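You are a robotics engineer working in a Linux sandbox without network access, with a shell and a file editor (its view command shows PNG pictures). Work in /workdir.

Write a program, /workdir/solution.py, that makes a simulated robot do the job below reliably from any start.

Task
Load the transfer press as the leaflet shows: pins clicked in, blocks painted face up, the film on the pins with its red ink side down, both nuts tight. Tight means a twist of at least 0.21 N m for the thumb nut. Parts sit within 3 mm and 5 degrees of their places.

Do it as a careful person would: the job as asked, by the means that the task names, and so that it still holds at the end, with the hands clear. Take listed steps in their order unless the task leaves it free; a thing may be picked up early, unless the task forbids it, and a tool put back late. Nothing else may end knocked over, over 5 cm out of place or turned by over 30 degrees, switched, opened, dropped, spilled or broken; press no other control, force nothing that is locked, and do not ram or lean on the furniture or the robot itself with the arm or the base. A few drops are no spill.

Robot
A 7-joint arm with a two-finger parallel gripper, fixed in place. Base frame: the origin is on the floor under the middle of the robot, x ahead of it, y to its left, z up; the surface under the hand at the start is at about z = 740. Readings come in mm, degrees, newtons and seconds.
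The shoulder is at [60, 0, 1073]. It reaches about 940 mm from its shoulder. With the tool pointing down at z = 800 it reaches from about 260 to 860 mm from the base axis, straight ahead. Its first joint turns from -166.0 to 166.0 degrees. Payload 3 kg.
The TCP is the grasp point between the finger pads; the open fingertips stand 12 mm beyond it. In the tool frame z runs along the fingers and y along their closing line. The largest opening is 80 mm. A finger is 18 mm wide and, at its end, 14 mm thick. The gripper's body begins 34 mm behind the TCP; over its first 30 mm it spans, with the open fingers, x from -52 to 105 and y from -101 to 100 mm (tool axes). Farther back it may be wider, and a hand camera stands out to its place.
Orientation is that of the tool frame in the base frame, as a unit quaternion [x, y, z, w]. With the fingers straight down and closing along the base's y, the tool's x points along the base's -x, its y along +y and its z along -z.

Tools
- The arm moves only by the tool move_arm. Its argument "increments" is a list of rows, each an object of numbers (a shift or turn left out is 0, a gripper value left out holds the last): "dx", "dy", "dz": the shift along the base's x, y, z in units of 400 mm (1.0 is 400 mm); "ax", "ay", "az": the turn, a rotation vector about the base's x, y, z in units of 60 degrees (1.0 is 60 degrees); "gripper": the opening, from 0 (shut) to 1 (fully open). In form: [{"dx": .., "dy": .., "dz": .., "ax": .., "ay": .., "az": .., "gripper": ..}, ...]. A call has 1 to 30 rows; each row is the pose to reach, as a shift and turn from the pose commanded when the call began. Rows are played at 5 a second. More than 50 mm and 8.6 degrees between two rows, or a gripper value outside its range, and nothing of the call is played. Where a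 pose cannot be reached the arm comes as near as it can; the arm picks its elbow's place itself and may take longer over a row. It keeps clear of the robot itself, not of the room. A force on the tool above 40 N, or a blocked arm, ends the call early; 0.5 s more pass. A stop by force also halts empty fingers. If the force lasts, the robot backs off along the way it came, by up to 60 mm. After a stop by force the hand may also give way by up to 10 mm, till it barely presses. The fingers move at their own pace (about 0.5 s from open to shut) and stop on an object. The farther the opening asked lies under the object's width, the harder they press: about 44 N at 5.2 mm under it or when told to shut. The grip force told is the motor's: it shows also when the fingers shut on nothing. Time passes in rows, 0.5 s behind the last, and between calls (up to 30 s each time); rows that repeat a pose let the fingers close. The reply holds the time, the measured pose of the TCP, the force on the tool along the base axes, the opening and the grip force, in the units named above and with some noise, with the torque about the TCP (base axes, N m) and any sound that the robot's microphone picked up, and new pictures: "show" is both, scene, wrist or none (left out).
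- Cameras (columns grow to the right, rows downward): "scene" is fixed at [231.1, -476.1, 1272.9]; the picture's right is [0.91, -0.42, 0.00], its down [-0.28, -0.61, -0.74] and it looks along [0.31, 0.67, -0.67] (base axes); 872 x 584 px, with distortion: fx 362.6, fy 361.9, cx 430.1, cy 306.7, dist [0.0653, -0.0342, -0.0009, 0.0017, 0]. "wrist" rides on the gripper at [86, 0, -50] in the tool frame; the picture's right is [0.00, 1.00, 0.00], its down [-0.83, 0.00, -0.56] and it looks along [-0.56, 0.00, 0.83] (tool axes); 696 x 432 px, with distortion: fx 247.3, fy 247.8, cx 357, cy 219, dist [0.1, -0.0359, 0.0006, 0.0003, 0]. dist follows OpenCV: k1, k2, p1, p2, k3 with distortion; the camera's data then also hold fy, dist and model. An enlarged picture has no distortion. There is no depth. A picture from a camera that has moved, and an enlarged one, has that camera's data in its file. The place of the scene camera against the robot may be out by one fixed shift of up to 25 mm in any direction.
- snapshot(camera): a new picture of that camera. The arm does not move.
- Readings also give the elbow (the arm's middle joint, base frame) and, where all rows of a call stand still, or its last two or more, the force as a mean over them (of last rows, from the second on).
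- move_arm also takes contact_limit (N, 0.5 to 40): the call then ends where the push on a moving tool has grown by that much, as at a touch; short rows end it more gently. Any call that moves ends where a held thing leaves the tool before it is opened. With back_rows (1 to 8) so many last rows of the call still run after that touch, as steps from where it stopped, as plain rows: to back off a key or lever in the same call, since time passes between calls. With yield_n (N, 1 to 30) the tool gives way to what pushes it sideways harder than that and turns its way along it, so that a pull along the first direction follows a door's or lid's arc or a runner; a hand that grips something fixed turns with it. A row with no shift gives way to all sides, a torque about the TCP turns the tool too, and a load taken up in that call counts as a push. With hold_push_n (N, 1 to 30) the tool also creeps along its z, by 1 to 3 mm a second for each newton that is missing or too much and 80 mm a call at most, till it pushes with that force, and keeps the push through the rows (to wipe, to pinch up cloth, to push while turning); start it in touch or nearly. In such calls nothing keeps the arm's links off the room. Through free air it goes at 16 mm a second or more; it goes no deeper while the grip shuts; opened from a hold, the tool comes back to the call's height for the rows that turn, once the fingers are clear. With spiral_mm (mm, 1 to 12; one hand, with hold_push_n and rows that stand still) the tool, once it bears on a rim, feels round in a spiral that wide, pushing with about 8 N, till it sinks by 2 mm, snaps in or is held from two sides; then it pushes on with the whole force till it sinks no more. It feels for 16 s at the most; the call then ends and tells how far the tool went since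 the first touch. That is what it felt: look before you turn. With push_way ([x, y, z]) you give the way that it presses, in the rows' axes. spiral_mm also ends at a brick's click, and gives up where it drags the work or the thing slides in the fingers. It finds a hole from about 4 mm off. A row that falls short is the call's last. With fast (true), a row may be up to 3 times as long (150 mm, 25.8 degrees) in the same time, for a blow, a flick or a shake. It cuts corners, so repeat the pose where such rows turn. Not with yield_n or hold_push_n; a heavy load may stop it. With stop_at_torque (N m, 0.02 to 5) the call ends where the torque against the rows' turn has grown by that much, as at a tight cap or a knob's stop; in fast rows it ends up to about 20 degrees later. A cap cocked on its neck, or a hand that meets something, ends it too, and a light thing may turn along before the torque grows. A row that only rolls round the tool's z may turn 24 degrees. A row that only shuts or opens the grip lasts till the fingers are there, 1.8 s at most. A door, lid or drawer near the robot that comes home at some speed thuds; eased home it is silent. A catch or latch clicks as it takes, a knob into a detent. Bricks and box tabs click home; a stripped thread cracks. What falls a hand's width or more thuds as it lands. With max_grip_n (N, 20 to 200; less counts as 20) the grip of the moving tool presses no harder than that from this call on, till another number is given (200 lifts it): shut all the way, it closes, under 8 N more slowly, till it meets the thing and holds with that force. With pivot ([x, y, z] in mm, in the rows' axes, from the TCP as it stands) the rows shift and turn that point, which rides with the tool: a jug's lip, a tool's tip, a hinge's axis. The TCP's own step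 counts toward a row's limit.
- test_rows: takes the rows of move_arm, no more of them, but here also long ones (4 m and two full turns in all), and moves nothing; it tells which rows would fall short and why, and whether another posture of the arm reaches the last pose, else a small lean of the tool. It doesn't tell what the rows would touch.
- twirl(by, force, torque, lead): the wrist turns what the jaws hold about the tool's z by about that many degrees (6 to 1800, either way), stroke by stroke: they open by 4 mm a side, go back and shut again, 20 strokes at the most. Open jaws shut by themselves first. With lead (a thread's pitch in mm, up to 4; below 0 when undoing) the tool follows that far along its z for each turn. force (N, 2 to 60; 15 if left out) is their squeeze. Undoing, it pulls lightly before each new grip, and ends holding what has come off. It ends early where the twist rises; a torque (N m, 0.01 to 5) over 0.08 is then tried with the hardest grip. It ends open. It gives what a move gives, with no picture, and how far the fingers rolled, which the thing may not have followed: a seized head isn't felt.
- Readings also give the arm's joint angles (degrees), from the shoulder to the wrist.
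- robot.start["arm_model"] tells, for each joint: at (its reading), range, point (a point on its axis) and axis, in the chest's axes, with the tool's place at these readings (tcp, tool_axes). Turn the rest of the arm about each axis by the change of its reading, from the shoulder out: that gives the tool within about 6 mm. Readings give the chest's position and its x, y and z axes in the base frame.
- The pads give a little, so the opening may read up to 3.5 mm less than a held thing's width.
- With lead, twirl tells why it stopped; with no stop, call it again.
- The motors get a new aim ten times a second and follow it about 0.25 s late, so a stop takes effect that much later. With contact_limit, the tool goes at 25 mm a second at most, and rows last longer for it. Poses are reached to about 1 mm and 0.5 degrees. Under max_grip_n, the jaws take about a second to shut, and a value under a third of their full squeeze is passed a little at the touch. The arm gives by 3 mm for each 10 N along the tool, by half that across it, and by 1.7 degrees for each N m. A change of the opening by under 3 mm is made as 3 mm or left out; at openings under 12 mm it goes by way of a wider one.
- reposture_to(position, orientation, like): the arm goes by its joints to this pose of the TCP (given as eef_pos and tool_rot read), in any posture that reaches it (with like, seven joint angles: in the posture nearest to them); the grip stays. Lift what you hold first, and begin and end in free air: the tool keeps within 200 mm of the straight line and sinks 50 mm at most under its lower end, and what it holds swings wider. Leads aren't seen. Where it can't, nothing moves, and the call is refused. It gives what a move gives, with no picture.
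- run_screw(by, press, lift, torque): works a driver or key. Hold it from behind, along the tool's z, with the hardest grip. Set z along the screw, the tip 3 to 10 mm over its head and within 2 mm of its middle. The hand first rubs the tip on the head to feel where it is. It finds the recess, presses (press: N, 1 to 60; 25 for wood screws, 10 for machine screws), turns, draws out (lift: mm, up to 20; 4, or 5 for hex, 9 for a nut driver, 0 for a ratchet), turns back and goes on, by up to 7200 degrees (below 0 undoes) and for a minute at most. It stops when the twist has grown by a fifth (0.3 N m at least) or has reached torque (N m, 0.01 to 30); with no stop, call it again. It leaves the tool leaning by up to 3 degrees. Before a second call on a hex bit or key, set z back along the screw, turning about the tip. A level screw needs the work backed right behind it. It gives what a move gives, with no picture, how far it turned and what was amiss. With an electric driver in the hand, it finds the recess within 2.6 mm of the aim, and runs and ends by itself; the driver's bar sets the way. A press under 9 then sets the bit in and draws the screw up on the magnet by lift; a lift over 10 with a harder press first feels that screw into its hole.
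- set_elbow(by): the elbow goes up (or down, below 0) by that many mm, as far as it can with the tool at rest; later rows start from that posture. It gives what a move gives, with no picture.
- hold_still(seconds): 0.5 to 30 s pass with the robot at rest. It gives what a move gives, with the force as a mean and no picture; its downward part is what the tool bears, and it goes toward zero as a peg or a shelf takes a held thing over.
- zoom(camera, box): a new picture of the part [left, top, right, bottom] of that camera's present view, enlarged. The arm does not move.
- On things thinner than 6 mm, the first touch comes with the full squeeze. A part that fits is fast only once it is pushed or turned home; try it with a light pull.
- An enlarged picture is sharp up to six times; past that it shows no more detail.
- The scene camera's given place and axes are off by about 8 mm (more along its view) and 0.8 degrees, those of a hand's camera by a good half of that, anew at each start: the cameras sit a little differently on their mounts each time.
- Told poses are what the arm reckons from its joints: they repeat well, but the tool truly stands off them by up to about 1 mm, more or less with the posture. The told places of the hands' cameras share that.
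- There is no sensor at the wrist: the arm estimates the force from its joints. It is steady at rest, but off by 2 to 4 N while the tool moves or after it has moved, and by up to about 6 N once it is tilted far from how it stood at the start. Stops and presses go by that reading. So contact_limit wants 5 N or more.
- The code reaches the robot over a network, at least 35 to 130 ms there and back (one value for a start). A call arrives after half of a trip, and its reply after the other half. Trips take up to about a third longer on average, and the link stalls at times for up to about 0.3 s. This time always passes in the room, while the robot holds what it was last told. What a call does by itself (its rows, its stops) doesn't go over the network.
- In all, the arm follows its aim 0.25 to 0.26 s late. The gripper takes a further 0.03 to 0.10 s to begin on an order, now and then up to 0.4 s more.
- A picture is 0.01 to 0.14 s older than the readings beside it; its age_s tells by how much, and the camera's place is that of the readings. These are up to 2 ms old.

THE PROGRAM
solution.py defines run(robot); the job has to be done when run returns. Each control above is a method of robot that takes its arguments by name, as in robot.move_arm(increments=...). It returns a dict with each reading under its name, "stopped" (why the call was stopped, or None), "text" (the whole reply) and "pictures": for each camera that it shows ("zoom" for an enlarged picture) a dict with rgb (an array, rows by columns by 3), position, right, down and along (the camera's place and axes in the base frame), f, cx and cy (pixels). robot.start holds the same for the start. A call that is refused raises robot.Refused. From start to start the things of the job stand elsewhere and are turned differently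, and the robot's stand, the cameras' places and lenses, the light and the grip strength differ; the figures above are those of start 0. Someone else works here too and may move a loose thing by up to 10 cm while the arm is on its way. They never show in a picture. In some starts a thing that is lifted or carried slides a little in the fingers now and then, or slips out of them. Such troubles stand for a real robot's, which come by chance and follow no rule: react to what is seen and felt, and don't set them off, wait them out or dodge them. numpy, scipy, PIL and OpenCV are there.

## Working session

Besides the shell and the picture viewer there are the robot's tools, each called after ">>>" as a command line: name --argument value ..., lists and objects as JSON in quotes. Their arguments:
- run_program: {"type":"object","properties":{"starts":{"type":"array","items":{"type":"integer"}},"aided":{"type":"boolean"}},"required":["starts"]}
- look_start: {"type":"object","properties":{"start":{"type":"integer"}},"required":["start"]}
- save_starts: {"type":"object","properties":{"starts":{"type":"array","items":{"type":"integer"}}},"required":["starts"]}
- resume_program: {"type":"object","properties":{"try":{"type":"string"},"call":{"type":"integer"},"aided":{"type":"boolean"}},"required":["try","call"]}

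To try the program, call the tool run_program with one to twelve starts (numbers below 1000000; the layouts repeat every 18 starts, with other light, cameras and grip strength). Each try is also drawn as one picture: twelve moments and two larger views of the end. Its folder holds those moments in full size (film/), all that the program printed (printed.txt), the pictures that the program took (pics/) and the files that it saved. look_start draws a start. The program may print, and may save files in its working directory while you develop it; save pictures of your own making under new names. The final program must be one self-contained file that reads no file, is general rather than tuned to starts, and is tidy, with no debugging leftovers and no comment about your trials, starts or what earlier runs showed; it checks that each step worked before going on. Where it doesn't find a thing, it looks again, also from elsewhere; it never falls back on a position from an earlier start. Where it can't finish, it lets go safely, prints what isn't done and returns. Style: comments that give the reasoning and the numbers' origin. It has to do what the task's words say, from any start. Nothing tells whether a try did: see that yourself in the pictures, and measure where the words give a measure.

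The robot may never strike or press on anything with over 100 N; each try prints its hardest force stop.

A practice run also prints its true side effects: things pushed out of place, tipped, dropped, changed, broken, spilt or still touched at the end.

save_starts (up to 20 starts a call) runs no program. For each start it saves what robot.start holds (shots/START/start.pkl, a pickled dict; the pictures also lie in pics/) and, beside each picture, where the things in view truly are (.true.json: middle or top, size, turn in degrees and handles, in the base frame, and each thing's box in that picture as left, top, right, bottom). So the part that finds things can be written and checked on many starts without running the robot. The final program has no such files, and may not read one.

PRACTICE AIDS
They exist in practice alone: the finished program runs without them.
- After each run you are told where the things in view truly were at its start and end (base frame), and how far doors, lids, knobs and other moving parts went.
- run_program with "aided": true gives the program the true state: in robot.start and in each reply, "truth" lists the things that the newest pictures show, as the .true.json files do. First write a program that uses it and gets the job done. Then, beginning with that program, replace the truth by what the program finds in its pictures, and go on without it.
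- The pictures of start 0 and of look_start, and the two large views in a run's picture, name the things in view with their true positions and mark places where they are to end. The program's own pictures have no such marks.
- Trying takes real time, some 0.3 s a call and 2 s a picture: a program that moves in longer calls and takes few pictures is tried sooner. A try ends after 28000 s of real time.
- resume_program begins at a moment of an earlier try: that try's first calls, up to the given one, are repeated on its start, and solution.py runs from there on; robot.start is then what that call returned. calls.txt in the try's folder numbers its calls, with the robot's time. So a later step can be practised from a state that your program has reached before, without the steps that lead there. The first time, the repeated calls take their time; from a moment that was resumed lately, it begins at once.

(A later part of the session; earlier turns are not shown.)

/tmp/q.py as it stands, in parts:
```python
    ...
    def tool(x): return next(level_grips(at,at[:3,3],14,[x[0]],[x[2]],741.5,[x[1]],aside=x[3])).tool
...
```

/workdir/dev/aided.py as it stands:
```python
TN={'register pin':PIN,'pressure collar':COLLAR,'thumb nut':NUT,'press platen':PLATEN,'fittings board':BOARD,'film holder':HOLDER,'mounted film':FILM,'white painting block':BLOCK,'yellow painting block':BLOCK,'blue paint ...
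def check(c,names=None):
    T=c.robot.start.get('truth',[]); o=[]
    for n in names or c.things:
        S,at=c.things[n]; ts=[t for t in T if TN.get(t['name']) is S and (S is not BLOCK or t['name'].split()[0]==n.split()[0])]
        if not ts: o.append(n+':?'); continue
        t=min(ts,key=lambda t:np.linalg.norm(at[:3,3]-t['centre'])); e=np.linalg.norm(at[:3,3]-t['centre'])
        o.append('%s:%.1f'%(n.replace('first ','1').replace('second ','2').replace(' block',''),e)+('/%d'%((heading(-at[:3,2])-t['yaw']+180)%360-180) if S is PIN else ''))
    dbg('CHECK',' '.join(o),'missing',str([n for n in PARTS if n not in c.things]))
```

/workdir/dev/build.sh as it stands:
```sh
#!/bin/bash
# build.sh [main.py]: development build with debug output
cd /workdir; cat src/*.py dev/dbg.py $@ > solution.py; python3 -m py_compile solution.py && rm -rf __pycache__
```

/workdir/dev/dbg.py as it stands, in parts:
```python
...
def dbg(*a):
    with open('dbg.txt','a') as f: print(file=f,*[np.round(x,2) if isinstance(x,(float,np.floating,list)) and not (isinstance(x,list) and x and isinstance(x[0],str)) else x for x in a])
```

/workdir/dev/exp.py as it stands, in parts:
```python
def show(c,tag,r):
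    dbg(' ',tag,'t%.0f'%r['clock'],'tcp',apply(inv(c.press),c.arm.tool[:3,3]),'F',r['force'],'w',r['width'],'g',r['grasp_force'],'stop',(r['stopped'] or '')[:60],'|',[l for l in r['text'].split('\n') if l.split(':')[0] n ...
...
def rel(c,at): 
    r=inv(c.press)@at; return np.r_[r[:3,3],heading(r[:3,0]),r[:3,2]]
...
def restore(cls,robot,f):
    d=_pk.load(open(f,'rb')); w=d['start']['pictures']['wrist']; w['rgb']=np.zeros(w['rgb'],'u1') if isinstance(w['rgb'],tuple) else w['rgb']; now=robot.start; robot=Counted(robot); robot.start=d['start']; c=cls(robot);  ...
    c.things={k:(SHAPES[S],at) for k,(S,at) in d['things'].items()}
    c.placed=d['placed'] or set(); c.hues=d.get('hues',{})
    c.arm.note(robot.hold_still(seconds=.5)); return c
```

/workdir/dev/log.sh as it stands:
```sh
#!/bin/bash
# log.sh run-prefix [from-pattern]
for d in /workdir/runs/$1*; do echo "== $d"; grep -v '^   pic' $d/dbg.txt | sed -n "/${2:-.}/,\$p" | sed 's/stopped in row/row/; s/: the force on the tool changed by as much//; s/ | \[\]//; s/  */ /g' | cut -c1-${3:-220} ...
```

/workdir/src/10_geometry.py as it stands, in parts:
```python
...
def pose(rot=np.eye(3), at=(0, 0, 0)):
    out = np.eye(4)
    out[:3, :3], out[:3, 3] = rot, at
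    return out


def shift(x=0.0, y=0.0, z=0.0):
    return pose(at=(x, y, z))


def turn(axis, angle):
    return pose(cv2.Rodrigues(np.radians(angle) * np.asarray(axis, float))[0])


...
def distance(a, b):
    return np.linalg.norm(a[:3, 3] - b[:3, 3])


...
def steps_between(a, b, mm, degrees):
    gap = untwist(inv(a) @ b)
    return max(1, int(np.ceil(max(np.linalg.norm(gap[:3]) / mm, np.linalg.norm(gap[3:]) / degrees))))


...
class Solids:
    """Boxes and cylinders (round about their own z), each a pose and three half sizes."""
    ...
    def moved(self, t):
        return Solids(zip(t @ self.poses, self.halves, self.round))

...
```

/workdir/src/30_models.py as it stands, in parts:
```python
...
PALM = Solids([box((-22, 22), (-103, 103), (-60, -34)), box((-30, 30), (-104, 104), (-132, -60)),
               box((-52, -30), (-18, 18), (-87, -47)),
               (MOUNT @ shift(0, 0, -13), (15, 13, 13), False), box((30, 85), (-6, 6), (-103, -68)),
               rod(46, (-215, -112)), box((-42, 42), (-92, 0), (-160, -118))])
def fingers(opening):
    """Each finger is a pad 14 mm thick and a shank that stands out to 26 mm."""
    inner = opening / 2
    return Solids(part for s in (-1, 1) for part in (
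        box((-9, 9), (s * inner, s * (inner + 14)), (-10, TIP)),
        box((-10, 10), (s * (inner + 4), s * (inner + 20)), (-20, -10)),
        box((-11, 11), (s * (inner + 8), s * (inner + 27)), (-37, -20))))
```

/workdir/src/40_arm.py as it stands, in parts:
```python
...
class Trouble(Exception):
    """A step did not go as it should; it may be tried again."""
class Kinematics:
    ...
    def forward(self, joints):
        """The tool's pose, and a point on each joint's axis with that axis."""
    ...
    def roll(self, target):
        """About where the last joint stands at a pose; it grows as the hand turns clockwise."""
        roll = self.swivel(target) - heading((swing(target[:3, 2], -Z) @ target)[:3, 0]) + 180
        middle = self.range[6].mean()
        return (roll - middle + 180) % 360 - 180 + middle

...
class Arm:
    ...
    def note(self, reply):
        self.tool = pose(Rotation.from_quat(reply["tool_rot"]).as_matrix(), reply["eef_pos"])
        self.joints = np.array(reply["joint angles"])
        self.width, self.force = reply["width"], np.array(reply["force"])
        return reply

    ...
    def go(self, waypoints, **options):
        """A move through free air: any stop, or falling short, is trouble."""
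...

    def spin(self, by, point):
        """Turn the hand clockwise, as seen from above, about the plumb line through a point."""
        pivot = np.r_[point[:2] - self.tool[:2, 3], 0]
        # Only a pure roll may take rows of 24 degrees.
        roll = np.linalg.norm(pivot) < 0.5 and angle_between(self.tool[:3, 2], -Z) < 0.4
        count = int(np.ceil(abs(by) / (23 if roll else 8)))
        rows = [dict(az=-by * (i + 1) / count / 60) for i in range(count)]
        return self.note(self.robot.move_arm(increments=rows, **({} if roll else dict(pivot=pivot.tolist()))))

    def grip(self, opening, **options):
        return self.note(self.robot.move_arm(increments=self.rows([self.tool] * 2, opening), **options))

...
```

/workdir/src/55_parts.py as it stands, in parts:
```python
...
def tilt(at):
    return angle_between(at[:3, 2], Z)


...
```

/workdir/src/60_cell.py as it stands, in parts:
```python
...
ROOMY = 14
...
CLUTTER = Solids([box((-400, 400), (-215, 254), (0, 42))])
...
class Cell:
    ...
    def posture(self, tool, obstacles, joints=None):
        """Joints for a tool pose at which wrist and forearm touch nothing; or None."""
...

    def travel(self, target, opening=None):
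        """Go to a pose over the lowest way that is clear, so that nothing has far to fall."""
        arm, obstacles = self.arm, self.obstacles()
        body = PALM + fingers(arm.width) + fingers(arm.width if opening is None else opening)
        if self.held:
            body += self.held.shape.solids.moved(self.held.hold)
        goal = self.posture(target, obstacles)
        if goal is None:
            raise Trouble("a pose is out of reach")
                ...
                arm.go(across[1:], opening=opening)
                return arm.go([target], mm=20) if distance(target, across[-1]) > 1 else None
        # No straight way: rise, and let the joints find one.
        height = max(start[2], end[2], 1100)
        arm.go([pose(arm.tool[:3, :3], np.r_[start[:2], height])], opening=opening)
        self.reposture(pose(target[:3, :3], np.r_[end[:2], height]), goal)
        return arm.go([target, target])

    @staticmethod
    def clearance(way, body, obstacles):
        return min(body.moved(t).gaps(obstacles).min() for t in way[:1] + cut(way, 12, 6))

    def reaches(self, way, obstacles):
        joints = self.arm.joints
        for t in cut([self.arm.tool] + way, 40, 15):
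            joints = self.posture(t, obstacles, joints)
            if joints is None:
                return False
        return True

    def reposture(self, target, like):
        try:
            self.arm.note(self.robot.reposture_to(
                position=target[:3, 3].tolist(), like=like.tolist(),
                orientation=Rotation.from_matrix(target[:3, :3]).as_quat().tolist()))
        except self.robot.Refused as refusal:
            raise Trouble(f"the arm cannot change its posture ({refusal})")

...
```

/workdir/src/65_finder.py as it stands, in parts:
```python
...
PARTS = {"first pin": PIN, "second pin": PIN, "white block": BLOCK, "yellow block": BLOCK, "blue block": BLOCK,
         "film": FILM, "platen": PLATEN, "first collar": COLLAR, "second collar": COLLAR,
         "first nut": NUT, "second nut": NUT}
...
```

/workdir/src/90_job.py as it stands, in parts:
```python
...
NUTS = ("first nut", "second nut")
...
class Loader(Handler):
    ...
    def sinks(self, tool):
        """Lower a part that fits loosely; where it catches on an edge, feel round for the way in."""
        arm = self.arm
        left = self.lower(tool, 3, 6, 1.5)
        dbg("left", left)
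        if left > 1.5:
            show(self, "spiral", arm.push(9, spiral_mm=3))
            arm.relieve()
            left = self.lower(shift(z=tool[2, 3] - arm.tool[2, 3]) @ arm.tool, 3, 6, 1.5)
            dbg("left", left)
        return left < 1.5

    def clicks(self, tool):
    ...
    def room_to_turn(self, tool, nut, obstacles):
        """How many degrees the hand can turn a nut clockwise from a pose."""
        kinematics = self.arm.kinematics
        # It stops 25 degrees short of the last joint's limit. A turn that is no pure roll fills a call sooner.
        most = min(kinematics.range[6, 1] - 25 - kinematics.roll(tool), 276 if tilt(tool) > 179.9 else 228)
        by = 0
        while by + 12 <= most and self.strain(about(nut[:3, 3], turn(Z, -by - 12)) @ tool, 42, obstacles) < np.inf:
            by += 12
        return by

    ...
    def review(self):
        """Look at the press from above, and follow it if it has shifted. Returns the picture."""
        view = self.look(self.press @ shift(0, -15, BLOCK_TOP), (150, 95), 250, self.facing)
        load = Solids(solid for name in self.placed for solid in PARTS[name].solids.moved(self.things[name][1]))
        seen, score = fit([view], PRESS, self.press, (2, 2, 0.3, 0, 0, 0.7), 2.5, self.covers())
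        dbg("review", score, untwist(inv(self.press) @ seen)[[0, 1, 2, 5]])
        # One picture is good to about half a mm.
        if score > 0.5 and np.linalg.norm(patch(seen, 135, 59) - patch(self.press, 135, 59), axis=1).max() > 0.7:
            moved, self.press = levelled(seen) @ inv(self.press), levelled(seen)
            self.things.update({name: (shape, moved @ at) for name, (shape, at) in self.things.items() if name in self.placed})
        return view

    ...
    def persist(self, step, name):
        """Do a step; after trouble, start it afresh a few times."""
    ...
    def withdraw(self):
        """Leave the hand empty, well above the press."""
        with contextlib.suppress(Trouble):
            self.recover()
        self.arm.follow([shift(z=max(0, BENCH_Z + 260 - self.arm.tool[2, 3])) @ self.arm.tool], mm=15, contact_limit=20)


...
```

```bash
cd /workdir && cat src/20_vision.py
```

```text
# ---------------------------------------------------------------------------------------------
# Seeing. Things are found by matching the edges of their models, which no light changes;
# colour only says where to look and which thing it is.
# ---------------------------------------------------------------------------------------------

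def sample(image, uv):
    flat = np.asarray(uv, np.float32).reshape(-1, uv.shape[-2] if uv.ndim > 2 else 1, 2)
    out = cv2.remap(image, flat, None, cv2.INTER_LINEAR, borderMode=cv2.BORDER_REPLICATE)
    return out.reshape(uv.shape[:-1] + image.shape[2:])


class View:
    """A picture with its camera. `correction` takes the told camera pose to the true one."""

    def __init__(self, picture, correction=np.eye(4), blockers=Solids()):
        axes = np.c_[picture["right"], picture["down"], picture["along"]]
        self.told = pose(Rotation.from_matrix(axes).as_matrix(), picture["position"])
        self.camera = self.told @ correction
        self.focal = np.array([picture["f"], picture.get("fy", picture["f"])])
        self.centre = np.array([picture["cx"], picture["cy"]]) - 0.5
        self.dist = np.asarray(picture.get("dist", np.zeros(5)), float)
        self.image = cv2.GaussianBlur(np.asarray(picture["rgb"], np.float32), (0, 0), 0.8)
        self.size = np.array(self.image.shape[1::-1])
        self.blockers = blockers

    @property
    def eye(self):
        return self.camera[:3, 3]

    def pixels(self, local):
        """Pixels of points in the camera's frame; far outside the picture if they are behind it."""
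        x, y = np.moveaxis(local[..., :2] / np.maximum(local[..., 2:], 1e-3), -1, 0)
        k1, k2, p1, p2, _ = self.dist
        # The lens polynomial folds back beyond the picture's corners, so it is held there.
        r2 = np.minimum(x * x + y * y, 2.6)
        gain = 1 + k1 * r2 + k2 * r2 * r2
        bent = np.stack([x * gain + 2 * p1 * x * y + p2 * (r2 + 2 * x * x),
                         y * gain + 2 * p2 * x * y + p1 * (r2 + 2 * y * y)], -1)
        return np.clip(bent * self.focal + self.centre, -1e4, 1e4)

    def project(self, points):
        return self.pixels(apply(inv(self.camera), points))

    def inside(self, uv, margin=2):
        return ((uv >= margin) & (uv <= self.size - 1 - margin)).all(-1)

    def sees(self, points):
        return self.inside(self.project(points)) & ~self.blockers.hide(points, self.eye)

    def colours(self, points):
        points = np.asarray(points, float)
        return sample(self.image, self.project(points[self.sees(points)])[:, None])[:, 0]

    def scale(self, point):
        """Pixels per mm at a point."""
        return self.focal[0] / max(apply(inv(self.camera), point)[2], 1.0)

    def plan(self, frame, half, mm):
        """The picture laid onto the x-y plane of `frame`, +-half wide; where it is valid; its points."""
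        xs, ys = (np.arange(-int(h / mm), int(h / mm) + 1) * mm for h in half)
        grid = apply(frame, np.stack([*np.meshgrid(xs, ys), np.zeros((len(ys), len(xs)))], -1))
        uv = self.project(grid)
        coarser = self.scale(frame[:3, 3]) * mm
        image = cv2.GaussianBlur(self.image, (0, 0), min(coarser, 8) / 2.5) if coarser > 1.5 else self.image
        return sample(image, uv), self.inside(uv), grid

    def at_height(self, points, z):
        """Where the lines of sight through the points are at height z."""
        rays = points - self.eye
        return self.eye + rays * (z - self.eye[2]) / rays[..., 2:]

    def bare(self, grid, floor, known):
        """Where a plan shows nothing but that floor and what may lie on it, as far as is known."""
        coarse = self.at_height(grid[::3, ::3], floor + 1)
        points = coarse.reshape(-1, 3)
        bare = known.hide(points - 2 * Z, points) & ~(known + self.blockers).hide(points, self.eye)
        bare = cv2.resize(bare.reshape(coarse.shape[:2]).astype(np.float32), grid.shape[1::-1])
        return cv2.erode(bare, np.ones((3, 3), np.uint8)) > 0.99


# A step in colour of a twentieth of the brightness per pixel counts as half an edge.
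HALF_EDGE = 0.05
DIRECTIONS = 12


def edge_maps(image, valid):
    """For each direction, how clearly an edge with that normal passes by each pixel (0 to 1)."""
    dx, dy = (cv2.Sobel(image, cv2.CV_32F, *order, scale=1 / 8) for order in ((1, 0), (0, 1)))
    xx, xy, yy = (dx * dx).mean(2), (dx * dy).mean(2), (dy * dy).mean(2)
    level = cv2.GaussianBlur(image.mean(2), (0, 0), 2) + 25
    valid = cv2.erode(valid.astype(np.uint8), np.ones((3, 3), np.uint8))
    maps = []
    for a in np.arange(DIRECTIONS) * np.pi / DIRECTIONS:
        across = np.cos(a) ** 2 * xx + np.sin(2 * a) * xy + np.sin(a) ** 2 * yy
        along = np.maximum(xx + yy - across, 0)
        step = np.maximum(np.sqrt(np.maximum(across, 0)) - 1.5 * np.sqrt(along), 0) / level
        maps.append(cv2.GaussianBlur((valid * step / (step + HALF_EDGE)).astype(np.float32), (0, 0), 0.7))
    return maps


def match(view, shape, guesses, span, mm, known):
    """Slide each guess level by +-span steps of mm. For each guess and step, returns the sum of the
    edges under its outline, and how many of the outline's samples are in sight."""
    outlines = []
    for guess in guesses:
        rows = shape.outline(guess, view.eye)
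        rows = rows[::1 + len(rows) // 110]
        outlines.append(apply(guess, [rows[:, :3], rows[:, :3] + 0.2 * rows[:, 3:]]))
    middle = np.r_[guesses[0][:2, 3], np.median(np.concatenate([o[0, :, 2] for o in outlines]))]
    outlines = [(view.at_height(o, middle[2]) - middle)[..., :2] / mm for o in outlines]
    margin = int(min(max(np.abs(o).max(initial=0) for o in outlines), 400)) + 2
    image, valid, grid = view.plan(shift(*middle), ((span + margin) * mm + 1e-6,) * 2, mm)
    if known:
        valid &= view.bare(grid, lowest(shape.solids.moved(guesses[0])), known)
    maps, size = edge_maps(image, valid), 2 * span + 1
    edges, sighted = np.zeros((2, len(guesses), size, size), np.float32)
    for i, (points, ahead) in enumerate(outlines):
        normals = np.arctan2(*(ahead - points).T[::-1]) + np.pi / 2
        bins = np.round(normals / np.pi * DIRECTIONS).astype(int) % DIRECTIONS
        for j, ((u, v), k) in enumerate(zip(np.round(points).astype(int).clip(-margin, margin) + margin, bins)):
            edges[i] += maps[k][v:v + size, u:u + size]
            if j % 7 == 0:
                sighted[i] += valid[v:v + size, u:u + size]
        sighted[i] *= len(points) / max(1, np.ceil(len(points) / 7))
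    return edges, sighted


def search(views, shape, guesses, reach, mm, keep=3, apart=0, known=None):
    """The (merit, pose) pairs that match edges best when the guesses slide level by +-reach.

    They are different guesses, or with `apart` places at least that far from one another."""
    span, gap = int(reach / mm), int(apart / mm)
    edges, sighted = sum(np.array(match(view, shape, guesses, span, mm, known)) for view in views)
    # A glimpse of a few samples proves little, hence the extra count below the line.
    merits = edges / (sighted + 25)
    found = []
    for _ in range(keep):
        i, v, u = np.unravel_index(merits.argmax(), merits.shape)
        found.append((merits[i, v, u], shift((u - span) * mm, (v - span) * mm) @ guesses[i]))
        merits[np.s_[:, max(0, v - gap):v + gap, max(0, u - gap):u + gap] if apart else i] = 0
    return found


def seek_edges(view, points, tangents, reach):
    """Look across each model edge, +-reach pixels, for the picture's edge.

    Returns the pixel found, the edge's normal there, and how clear the edge is (0 to 1)."""
    uv = view.project(points)
    along = unit(view.project(points + 0.2 * tangents) - uv)
    normal = along[:, ::-1] * (1, -1)
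    offsets = np.arange(-np.ceil(reach) - 2, np.ceil(reach) + 2.1, 0.5)
    strips = [sample(view.image, (uv + side * along)[:, None] + offsets[:, None] * normal[:, None])
              for side in (-2, 0, 2)]
    profile = sum(strips) / 3
    level = cv2.blur(profile.mean(2), (9, 1))[:, 2:-2] + 25
    step = np.sqrt(((profile[:, 4:] - profile[:, :-4]) ** 2).mean(2)) / 2
    sideways = np.sqrt(((strips[2] - strips[0])[:, 2:-2] ** 2).mean(2)) / 4
    offsets = offsets[2:-2]
    clear = np.maximum(step - sideways, 0) / level
    clear = clear / (clear + HALF_EDGE / 2)
    peak = (step[:, 1:-1] >= step[:, :-2]) & (step[:, 1:-1] > step[:, 2:])
    merit = clear[:, 1:-1] * peak * np.exp(-(offsets[1:-1] / reach) ** 2)
    rows, k = np.arange(len(uv)), merit.argmax(1) + 1
    before, top, after = step[rows, k - 1], step[rows, k], step[rows, k + 1]
    offset = offsets[k] + 0.25 * np.clip((after - before) / np.maximum(2 * top - before - after, 1e-6), -1, 1)
    return uv + offset[:, None] * normal, normal, clear[rows, k] * (merit.max(1) > 0)


def visible_edges(view, shape, at, blockers):
    rows = shape.outline(at, view.eye, blockers + view.blockers)
    return rows[view.inside(view.project(apply(at, rows[:, :3])), 4)]


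def adjust(views, shape, model, freedom, reach, blockers=Solids(), rounds=7):
    """Find the parameters that lay a shape's edges onto those in the pictures.

    model(x) gives the thing's pose and each view's camera pose. `freedom` is how far each
    parameter may be expected to stray from zero; `reach` is the first search width in mm.
    Returns the parameters and their standard errors."""
    freedom = np.asarray(freedom, float)
    free = np.flatnonzero(freedom)
    x, error = np.zeros(len(freedom)), freedom.copy()
    for k in range(rounds):
        at, cameras = model(x)
        matches = []
        for i, (view, camera) in enumerate(zip(views, cameras)):
            view.camera = camera
            rows = visible_edges(view, shape, at, blockers)
            if len(rows):
                width = np.clip(reach * view.scale(at[:3, 3]) * 0.6 ** k, 1.5, 40)
                found = seek_edges(view, apply(at, rows[:, :3]), rows[:, 3:] @ at[:3, :3].T, width)
                matches.append((i, rows[:, :3], *found, np.full(len(rows), width)))
        if not matches:
            break

        def misses(values):
            at, cameras = model(values)
            return np.concatenate([((views[i].pixels(apply(inv(cameras[i]) @ at, points)) - uv) * normal).sum(1)
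                                   for i, points, uv, normal, _, _ in matches])

        clear, width = (np.concatenate([m[j] for m in matches]) for j in (4, 5))
        miss = misses(x)
        slopes = np.stack([(misses(x + 0.01 * np.eye(len(x))[j]) - miss) / 0.01 for j in free], 1)
        move = np.zeros(len(free))
        for tighten in (0.7, 0.5, 0.35):
            # Neighbouring samples share their errors, so each is trusted to two pixels only.
            weight = clear ** 2 / (1 + ((miss + slopes @ move) / (tighten * width)) ** 2) ** 2 / 4
            normal_matrix = slopes.T @ (slopes * weight[:, None]) + np.diag(freedom[free] ** -2)
            move = -np.linalg.solve(normal_matrix, slopes.T @ (weight * miss) + x[free] / freedom[free] ** 2)
        x[free] += move
        error[free] = np.sqrt(np.diag(np.linalg.inv(normal_matrix)))
    for view, camera in zip(views, model(x)[1]):
        view.camera = camera
    return x, error


def support(views, shape, at, blockers=Solids()):
    """The share of a thing's visible edges that the pictures bear out, within 1.5 pixels or 0.4 mm."""
    marks = []
    for view in views:
        rows = visible_edges(view, shape, at, blockers)
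        if len(rows):
            points = apply(at, rows[:, :3])
            slack = max(1.5, 0.4 * view.scale(at[:3, 3]))
            uv, _, clear = seek_edges(view, points, rows[:, 3:] @ at[:3, :3].T, 1.3 * slack)
            miss = np.linalg.norm(uv - view.project(points), axis=1)
            marks.append(np.clip(2 * clear - 0.3, 0, 1) * np.exp(-(miss / slack) ** 4))
    marks = np.concatenate(marks) if marks else np.zeros(0)
    # A handful of samples proves nothing, hence the extra count below the line.
    return marks.sum() / (len(marks) + 5)


def fit(views, shape, guess, freedom, reach=2.0, blockers=Solids(), axes=None):
    """Refine a pose; returns it with its support. `freedom` is given in `axes` (default: level)."""
    frame = pose(np.eye(3) if axes is None else axes[:3, :3], guess[:3, 3])
    cameras = [view.camera for view in views]

    def model(x):
        return frame @ twist(x) @ inv(frame) @ guess, cameras

    at = model(adjust(views, shape, model, freedom, reach, blockers)[0])[0]
    return at, support(views, shape, at, blockers)


def best_fit(views, shape, guesses, *settings):
    return max((fit(views, shape, guess, *settings) for guess in guesses), key=lambda f: f[1])
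```

```bash
cd /workdir && ls runs | tail -12 && ls runs/026_start37 && grep -h CHECKPOINT runs/026_start37/dbg.txt runs/026_start50/dbg.txt && dev/log.sh 026_start37 'DONE load second collar' 200 | head -80; cat dev/main_r.py | head -50
```

```text
023_start1
024_start1
025_start17
025_start4
025_start7
025_start8
026_start37
026_start38
026_start39
026_start41
026_start46
026_start50
calls.txt
dbg.txt
film
film.png
h00.jpg
h01.jpg
h02.jpg
h03.jpg
h04.jpg
h05.jpg
h06.jpg
h07.jpg
h08.jpg
h09.jpg
h10.jpg
h11.jpg
h12.jpg
h13.jpg
h14.jpg
h15.jpg
h16.jpg
h17.jpg
h18.jpg
h19.jpg
h20.jpg
h21.jpg
h22.jpg
h23.jpg
h24.jpg
h25.jpg
h26.jpg
h27.jpg
h28.jpg
h29.jpg
h30.jpg
h31.jpg
h32.jpg
h33.jpg
h34.jpg
h35.jpg
h36.jpg
h37.jpg
h38.jpg
h39.jpg
h40.jpg
h41.jpg
h42.jpg
h43.jpg
h44.jpg
h45.jpg
h46.jpg
h47.jpg
h48.jpg
h49.jpg
h50.jpg
h51.jpg
h52.jpg
h53.jpg
h54.jpg
pics
printed.txt
solution.py
state_load_blueblock.pkl
state_load_film.pkl
state_load_firstcollar.pkl
state_load_firstnut.pkl
state_load_firstpin.pkl
state_load_platen.pkl
state_load_secondcollar.pkl
state_load_secondnut.pkl
state_load_secondpin.pkl
state_load_whiteblock.pkl
state_load_yellowblock.pkl
state_survey.pkl
CHECKPOINT survey call 70
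CHECKPOINT load_firstpin call 107
CHECKPOINT load_secondpin call 183
CHECKPOINT load_whiteblock call 214
CHECKPOINT load_yellowblock call 247
CHECKPOINT load_blueblock call 281
CHECKPOINT load_film call 316
CHECKPOINT load_platen call 347
CHECKPOINT load_firstcollar call 377
CHECKPOINT load_secondcollar call 408
CHECKPOINT load_firstnut call 439
CHECKPOINT load_secondnut call 474
CHECKPOINT survey call 58
CHECKPOINT load_firstpin call 126
CHECKPOINT load_secondpin call 199
CHECKPOINT load_whiteblock call 230
CHECKPOINT load_yellowblock call 265
CHECKPOINT load_blueblock call 298
CHECKPOINT load_film call 334
CHECKPOINT load_platen call 366
CHECKPOINT load_firstcollar call 401
CHECKPOINT load_secondcollar call 433
== /workdir/runs/026_start37
DONE load second collar real 438
CHECKPOINT load_secondcollar call 408
inspect 1 0.81 ('NUT', array([ -26.02, -157.89, 7.9 , 2.96, 0. , 0. , 1. ]))
pick first nut [ -26.02 -157.89 7.9 2.96 0. 0. 1. ] tool [ -26.02 -157.89 14.2 -70.05 0. 0. -1. ] cost 0.0 open 42.2 
confirm first nut 0.92 0.0 [-0.36 0.56 -0.11]
 lower t689 tcp [ -26.97 -157.16 14.1 ] F [-0.2 -0.8 -1.1] w 42.8 g 0.2 stop 
 grip t690 tcp [ -26.97 -157.26 14.1 ] F [-0.4 -0.8 -0.7] w 30.8 g 31.2 stop 
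 lift t692 tcp [ -26.67 -156.76 29.1 ] F [ 1.3 -1.1 -3.4] w 30.8 g 30.7 stop 
held first nut 0.9 1 [-0.02 -0.03 0. ] [-0.22 -0.05 0.02]
press seen 0.74 [0.19 0.07 0.03]
 lower t706 tcp [-118.43 -10.78 109.3 ] F [ 1.3 -0.3 0.2] w 30.8 g 31.1 stop row 10 
left -0.27
 first turn 12 t706 tcp [-118.43 -10.98 109.2 ] F [ 2.4 -3.8 0.8] w 30.8 g 30.6 stop 
review 0.87 [ 0.14 0.09 -0.03 -0.03]
verify first nut 0.93 [-0.57 -0.03 -0.09] 0.0
DONE load first nut real 463
CHECKPOINT load_firstnut call 439
inspect 1 0.84 ('NUT', array([-148.72, -101.23, 7.89, 2.95, 0. , 0. , 1. ]))
pick second nut [-148.72 -101.23 7.89 2.95 0. 0. 1. ] tool [-148.72 -101.23 16.26 9.95 0.29 0.05 -0.96] cost 5.67 open 42.2 
confirm second nut 0.93 0.0 [-0.21 -0.25 -0.24]
 lower t735 tcp [-148.92 -101.65 16.1 ] F [ 0. -0.5 0.5] w 42.8 g 0.0 stop 
 grip t737 tcp [-148.82 -101.75 16.1 ] F [ 0.3 0. -0.1] w 30.8 g 31.4 stop 
 lift t738 tcp [-149.02 -102.15 30.5 ] F [ 1.3 -1.1 -2.2] w 30.8 g 31.1 stop 
held second nut 0.91 1 [-0.05 0.02 -0.01] [-0.54 -0.01 -0.09]
press seen 0.67 [ 0.02 -0.13 -0. ]
 lower t758 tcp [118.67 -11.09 111.4 ] F [ 1.1 -1.2 4.4] w 30.8 g 30.7 stop 
left -0.32
 first turn 36 t760 tcp [118.57 -10.99 111.3 ] F [-0.6 -2.7 4.2] w 30.6 g 31.0 stop 
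review 0.8 [ 0.11 -0.16 -0.03 -0.02]
verify second nut 0.93 [ 0.1 -0.1 -0.1] 0.0
DONE load second nut real 493
CHECKPOINT load_secondnut call 474
review 0.8 [-0.01 -0.02 -0.03 -0.04]
stance first nut [-118.57 -10.82 109.17 71.95 0. 0. -1. ] 264
nut 0.91 [-119.21 -11.33 102.77]
nut 0.93 [-119.36 -11.76 102.93]
def height(c,stud):
    arm=c.arm
    v=arm.zoom(np.vstack([patch(c.press@shift(*stud,z),22) for z in (72,116)]))
    guess=c.press@shift(*stud,apply(inv(c.press),arm.tool[:3,3])[2]-6.2)
    n,s=max((fit([v],NUT,shift(z=d)@guess,(.3,.3,2,0,0,0),1.5) for d in (-2,0,2)),key=lambda f:f[1])
    k,s2=fit([v],COLLAR,c.press@shift(*stud,PLATEN_TOP+5),(.3,.3,2,0,0,0),1.5,NUT.solids.moved(n))
    dbg('   nut',rel(c,n)[:3],s,'collar',rel(c,k)[:3],s2); keep(v,[(NUT,n),(COLLAR,k,(0,255,0),NUT.solids.moved(n))])
    return rel(c,n)[2]
def stand(c,stud,z,j7):
    arm=c.arm; obs=c.obstacles()
    tools=[c.press@shift(*stud,z+6.2)@turn(Z,a)@DOWN for a in range(0,360,10)]
    J=[arm.kinematics.natural(t) for t in tools]
    return min(zip(tools,J),key=lambda f:abs(f[1][6]-j7) if f[1] is not None else 1e3)[0]
def stroke(c,tool,by):
    arm=c.arm; t=_time.time()
    arm.grip(0,max_grip_n=20)
    n=int(np.ceil(by/23)); rows=[dict(az=-by*(i+1)/n/60) for i in range(n)]
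    r=arm.note(c.robot.move_arm(increments=rows+rows[-1:])); show(c,'stroke %.0f j7 %.0f'%(by,arm.joints[6]),r); dbg('     T',r['ft_torque'])
    arm.grip(40)
    rows=[dict(az=by*(i+1)/n/60) for i in range(n)]
    r=arm.note(c.robot.move_arm(increments=rows)); arm.settle(tool); dbg('    real',_time.time()-t,'j7',arm.joints[6])
def run(robot):
    c=restore(Aided,robot,'/workdir/runs/023_start1/state_nuts.pkl'); arm=c.arm
    for i in (1,0):
        stud=STUDS[i]; z=102.3
        tool=stand(c,stud,z,-185); c.travel(shift(z=30)@tool,42); arm.go([tool],mm=8); arm.settle(tool); z=height(c,stud)
        while z>96.6:
            by=min(276,(z-96.4)/1.25*360)
            stroke(c,stand(c,stud,z-by/360*1.25,-185),by); z=height(c,stud)
        arm.go([shift(z=30)@arm.tool],mm=8)
    checkpoint(c,'down')
    for i in (0,1,0):
        stud=STUDS[i]
        tool=stand(c,stud,96,-185); c.travel(shift(z=30)@tool,42); arm.go([tool],mm=8); arm.settle(tool); z=height(c,stud)
        for k in range(10,14):
          arm.grip(0,max_grip_n=200)
          T=[]
          for j in range(20):
            r=arm.note(c.robot.move_arm(increments=[dict(az=-12/60)])); T.append(r['ft_torque'][2])
            if 'heard' in r['text'] or r['stopped']: show(c,'!!',r)
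            if T[-1]>.55 or T[-1]<-.55: break
          dbg('T',np.array(T)); arm.grip(40)
          n=j+1; r=arm.note(c.robot.move_arm(increments=[dict(az=12*(q+1)/60) for q in range(n)])); dbg('  open T',r['ft_torque']); arm.settle(tool); z=height(c,stud)
          if j<19 or k>=11: break
        arm.go([shift(z=30)@arm.tool],mm=8)
    c.look(c.press@shift(0,-15,60),(150,85),260,c.facing)
```

```bash
cd /workdir && for d in runs/026_*; do echo $d $(grep -c reposture $d/calls.txt) $(wc -l < $d/calls.txt); done; head -5 runs/026_start39/calls.txt | cut -c1-200; grep -h -A12 'pick film' runs/026_start39/dbg.txt | sed 's/  */ /g' | cut -c1-200 | head -30;  grep -h -A8 'pick film' runs/026_start{37,38,41,46,50}/dbg.txt | grep -E 'pick film|lower|verify' | sed 's/  */ /g' | cut -c1-160
```

```text
runs/026_start37 0 492
runs/026_start38 0 643
runs/026_start39 0 1172
runs/026_start41 1 548
runs/026_start46 0 516
runs/026_start50 4 527
1 5.6 s move_arm
2 6.7 s hold_still
3 6.8 s zoom
4 10.2 s move_arm
5 11.3 s hold_still
pick film [-271.81 17.99 83.02 0.03 -0. 1. -0.04] tool [-231.84 20.66 145.98 178.64 -0.5 -0.04 -0.87] cost 0.0 open 22 
confirm film 0.92 0.2 [ 1.1 -0.4 0.01]
 pic 178
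 lower t2422 tcp [-230.91 21.07 145.7 ] F [0.8 0.1 0.5] w 22.3 g 0.0 stop | []
 grip t2423 tcp [-231.12 20.86 145.7 ] F [0.1 0.4 0.6] w 1.4 g 44.5 stop | []
 lift t2425 tcp [-230.98 21.57 175.2 ] F [ 2.4 -0.3 -0.5] w 0.8 g 44.7 stop | []
film plan [ 0. -13.06 84.54 0. -0. 0.31 0.95] [ 40. -72.98 104.01 -151.23 -0.5 0.82 -0.27]
 lower t2438 tcp [ 39.69 -72.23 104.6 ] F [2.7 0.8 1.7] w 1.0 g 44.0 stop | []
left 0.28
review 0.91 [-0.17 -0.12 -0.05 0.02]
verify film 0.12 [-1.53 -1.58 0. ] 0.02
 pic 179
TROUBLE film the film does not sit in its place
pick film [-271.95 18.98 83.08 0. -0. 1. -0.04] tool [-231.99 21.59 146.05 178.64 -0.5 -0.04 -0.87] cost 0.0 open 22 
 lower t494 tcp [-231.41 20.62 145.5 ] F [1.5 2.7 0.7] w 22.2 g 0.1 stop | []
 lower t509 tcp [ 40.41 -73.02 104.4 ] F [ 1.7 2.1 -2. ] w 1.5 g 30.8 stop | []
pick film [-258.98 10.65 83.02 0.26 -0. 1. -0.04] tool [-219. 13.54 145.96 178.84 -0.5 -0.04 -0.87] cost 0.0 open 22 
 lower t738 tcp [-220.34 13.17 145.9 ] F [-0.2 1.4 1.5] w 22.1 g 0.0 stop | []
 lower t753 tcp [ 40.02 -73.08 103.7 ] F [0.7 2.1 2.2] w 1.7 g 33.1 stop | []
pick film [-257. 17.83 83.41 -0.1 0. 1. -0.04] tool [-217. 20.58 146.35 178.42 -0.5 -0.04 -0.87] cost 0.0 open 22 
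 lower t589 tcp [-215.31 20.37 146.5 ] F [ 1.3 0.6 -0.7] w 22.4 g 0.1 stop | []
 lower t606 tcp [ 40.93 -73.42 103.8 ] F [-1. -2.8 0.6] w 1.8 g 32.2 stop | []
pick film [-264.23 12. 83.27 4.99 -0.09 1. -0.04] tool [-224.88 18.2 146.37 -176.46 -0.49 -0.08 -0.87] cost 0.0 open 22 
 lower t523 tcp [-226.17 18.67 146.2 ] F [-0.4 1.3 -0.2] w 22.3 g 0.1 stop | []
 lower t538 tcp [ 40.65 -68.16 115.6 ] F [-1.2 0. -1.3] w 1.6 g 20.4 stop | []
pick film [-271.71 18.67 83.13 -0. 0. 1. -0.04] tool [-231.72 21.24 146.08 178.65 -0.5 -0.04 -0.87] cost 0.0 open 22 
 lower t521 tcp [-231.7 21.06 146. ] F [1.2 0.8 1.2] w 21.8 g 0.0 stop | []
 lower t537 tcp [ 40. -73.22 104.2 ] F [2.2 0.6 0.9] w 1.3 g 43.3 stop | []
```

View /workdir/start0/pics/000_scene.png

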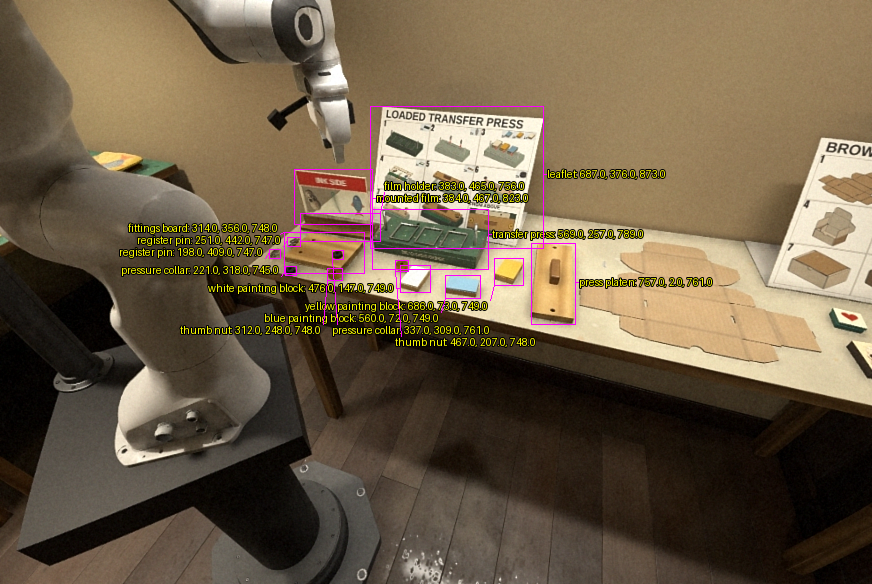

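```bash
cd /workdir && python3 - <<'EOF'
import re
def sub(f,a,b):
    s=open(f).read(); assert s.count(a)==1,(f,a,s.count(a)); open(f,'w').write(s.replace(a,b))
f='src/40_arm.py'
s=open(f).read(); i=s.index('    def spin('); j=s.index('    def grip(')
s=s[:i]+'''    def spin(self, by, point):
        """Turn the hand clockwise, as seen from above, about the plumb line through a point."""
        count = int(np.ceil(abs(by) / 8))
        rows = [dict(az=-by * (i + 1) / count / 60) for i in range(count)]
        return self.note(self.robot.move_arm(increments=rows, pivot=[*(point - self.tool[:3, 3])[:2].tolist(), 0]))

'''+s[j:]
open(f,'w').write(s)
f='src/90_job.py'
sub(f,'''        # It stops 25 degrees short of the last joint's limit. A turn that is no pure roll fills a call sooner.
        most = min(kinematics.range[6, 1] - 25 - kinematics.roll(tool), 276 if tilt(tool) > 179.9 else 228)
''','''        # It stops 25 degrees short of the last joint's limit; 240 degrees fill one call.
        most = min(kinematics.range[6, 1] - 25 - kinematics.roll(tool), 240)
''')
sub(f,'''        if left > 1.5:
            show(self, "spiral"''','''        # A part that catches stands 3.7 mm or more too high.
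        if left > 2.5:
            show(self, "spiral"''')
sub(f,"        return left < 1.5\n","        return left < 2.5\n")
sub(f,'''        load = Solids(solid for name in self.placed for solid in PARTS[name].solids.moved(self.things[name][1]))
''','')
f='src/60_cell.py'
s=open(f).read(); i=s.index('    def travel('); j=s.index('    @staticmethod')
s=s[:i]+'''    def body(self, opening):
        """The hand with what it holds, in the tool frame."""
        held = self.held.shape.solids.moved(self.held.hold) if self.held else Solids()
        return PALM + fingers(opening) + held

    def way_out(self, tool, body, obstacles):
        """The nearest pose, straight from `tool`, above which the way up is free; or None."""
        # The hand may stay as close to things as it is, but come no closer.
        least = min(3, self.clearance([tool], body, obstacles) - 0.5)
        ways = [-tool[:3, 2]] + [turn(Z, a)[:3, 0] for a in range(0, 360, 45)]
        for step in [np.zeros(3)] + [length * way for length in (25, 50, 90) for way in ways]:
            out = shift(*step) @ tool
            if (self.clearance([tool, out, shift(z=150) @ out], body, obstacles) > least
                    and (not step.any() or self.posture(out, obstacles) is not None)):
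                return out
        return None

    def travel(self, target, opening=None):
        """Go to a pose, getting out from under things first and in under them last."""
        arm, obstacles = self.arm, self.obstacles()
        bodies = self.body(arm.width), self.body(arm.width if opening is None else opening)
        first, last = (self.way_out(t, body, obstacles) for t, body in zip((arm.tool, target), bodies))
        if last is None or self.posture(target, obstacles) is None:
            raise Trouble("a pose is out of reach")
        if first is not None and distance(first, arm.tool) > 1:
            arm.go([first], mm=10)
        self.cross(last, opening, bodies[0] + bodies[1], obstacles)
        if distance(last, target) > 1:
            arm.go([target], mm=10)

    def cross(self, target, opening, body, obstacles):
        """Up, across and down by the lowest way that is clear, so that nothing has far to fall."""
        arm, goal = self.arm, self.posture(target, obstacles)
        # The hand turns as it would if all joints ran evenly, which is the way that they allow.
        count = max(steps_between(arm.tool, target, 30, 7), int(np.abs(goal - arm.joints).max() / 8))
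        parts = np.arange(1, count + 1) / count
        turns = [arm.kinematics.forward(arm.joints + p * (goal - arm.joints))[0] for p in parts[:-1]] + [target]
        start, end = arm.tool[:3, 3], target[:3, 3]
        for height in [None, *np.arange(max(start[2], end[2]), 1200, 15)]:
            a, b = (start, end) if height is None else (np.r_[start[:2], height], np.r_[end[:2], height])
            across = [pose(t[:3, :3], a + p * (b - a)) for t, p in zip([arm.tool] + turns, np.r_[0, parts])]
            if distance(arm.tool, target) > 60 and self.clearance(across, body, CLUTTER.moved(self.bench)) < 3:
                continue
            if self.clearance(across, body, obstacles) > ROOMY and self.reaches(across + [target], obstacles):
                if distance(arm.tool, across[0]) > 1:
                    arm.go(across[:1], mm=20)
                arm.go(across[1:], opening=opening)
                return arm.go([target], mm=20) if distance(target, across[-1]) > 1 else None
        # No straight way: rise, and let the joints find one.
        dbg("REPOSTURE", rel(self, arm.tool), arm.joints, rel(self, target), goal)
        height = max(start[2], end[2], 1100)
        arm.go([pose(arm.tool[:3, :3], np.r_[start[:2], height])], opening=opening)
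        self.reposture(pose(target[:3, :3], np.r_[end[:2], height]), goal)
        return arm.go([target, target])

'''+s[j:]
open(f,'w').write(s)
EOF
cat > dev/main_r.py <<'EOF'
def run(robot):
    import glob
    global T0; T0=_time.time()
    p=np.array(robot.start['eef_pos'])
    c=restore(Loader,robot,STATE)
    for step,name in [(c.run_down,n) for n in NUTS]+[(c.tighten,n) for n in NUTS*2]:
        c.persist(step,name); dbg('DONE',step.__name__,name,'real %.0f'%(_time.time()-T0))
    c.withdraw()
EOF
echo "STATE='/workdir/runs/026_start37/state_load_secondnut.pkl'" > dev/state.py
dev/build.sh dev/exp.py dev/aided.py dev/state.py dev/main_r.py; grep -h 'CHECKPOINT load_secondnut' runs/026_start{38,41,46}/dbg.txt
```

```text
CHECKPOINT load_secondnut call 623
CHECKPOINT load_secondnut call 520
CHECKPOINT load_secondnut call 488
```

>>> resume_program --try "026_start37" --call 474

```text
start 37: the program crashed; ended at 1890 s after 755 calls; force stops 0; side effects: none; picture: runs/027_start37/film.png
truly, at the start (base frame, mm): white painting block middle [502.0, 427.0, 749.0], turned -14.0 degrees; yellow painting block middle [397.0, 460.0, 749.0], turned -5.0 degrees; blue painting block middle [222.0, 405.0, 749.0], turned -3.0 degrees; pressure collar middle [16.0, 463.0, 761.0], turned -140.0 degrees; pressure collar middle [62.0, 438.0, 761.0], turned 163.0 degrees; mounted film middle [48.0, 603.0, 823.0], turned 0.0 degrees; press platen middle [622.0, 666.0, 761.0], turned 74.0 degrees; register pin middle [-48.0, 418.0, 747.0], turned 15.0 degrees; thumb nut middle [171.0, 483.0, 748.0], turned -68.0 degrees; register pin middle [-63.0, 489.0, 747.0], turned -124.0 degrees; thumb nut middle [294.0, 426.0, 748.0], turned 154.0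 degrees; fittings board middle [72.0, 478.0, 748.0], turned 0.0 degrees; transfer press middle [320.0, 584.0, 789.0], turned 0.0 degrees
truly, at the end (base frame, mm): pressure collar middle [203.0, 573.0, 823.0], turned 79.0 degrees; pressure collar middle [440.0, 571.0, 823.0], turned 49.0 degrees; mounted film middle [323.0, 567.0, 799.0], turned 1.0 degrees; press platen middle [321.0, 572.0, 821.0], turned 0.0 degrees; register pin middle [272.0, 628.0, 788.0], turned -99.0 degrees; thumb nut middle [440.0, 571.0, 836.0], turned 102.0 degrees; register pin middle [372.0, 627.0, 788.0], turned -92.0 degrees; thumb nut middle [202.0, 573.0, 836.0], turned 25.0 degrees; transfer press middle [321.0, 583.0, 789.0], turned 0.0 degrees; leaflet middle [320.0, 752.0, 873.0], turned 0.0 degrees; fittings board middle [72.0, 478.0, 748.0], turned 0.0 degrees; film holder middle [48.0, 600.0, 756.0], turned 0.0 degrees
truly, parts that move: brown mailer left inner wall turns from 90 (shut) to 0 (open) degrees: -0 at the start, -0 to -0 on the way, -0 at the end; brown mailer left wall top turns from 90 (shut) to 0 (open) degrees: -0 at the start, -0 to -0 on the way, -0 at the end; brown mailer left outer wall turns from 90 (shut) to 0 (open) degrees: -0 at the start, -0 to -0 on the way, -0 at the end; brown mailer left back ear turns from 90 (shut) to 0 (open) degrees: 0 at the start, 0 to 0 on the way, 0 at the end; brown mailer left front ear turns from 90 (shut) to 0 (open) degrees: -0 at the start, -0 to -0 on the way, -0 at the end; brown mailer left lid wing turns from 90 (shut) to 0 (open) degrees: 0 at the start, 0 to 0 on the way, 0 at the end
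Trouble with the first nut: the first nut does not come tight.
Trouble with the second nut: the second nut does not come tight.
Trouble with the second nut: the second nut does not come tight.
Trouble with the second nut: the second nut does not come tight.
Trouble with the second nut: the second nut does not come tight.
Trouble with the second nut: the second nut does not come tight.
Traceback (most recent call last):
  File "solution.py", line 2015, in run
    c.persist(step,name); dbg('DONE',step.__name__,name,'real %.0f'%(_time.time()-T0))
    ~~~~~~~~~^^^^^^^^^^^
  File "solution.py", line 1935, in persist
    raise last
  File "solution.py", line 1930, in persist
    return step(name)
  File "solution.py", line 1879, in tighten
    raise Trouble(f"the {name} does not come tight")
<run_path>.Trouble: the second nut does not come tight
```

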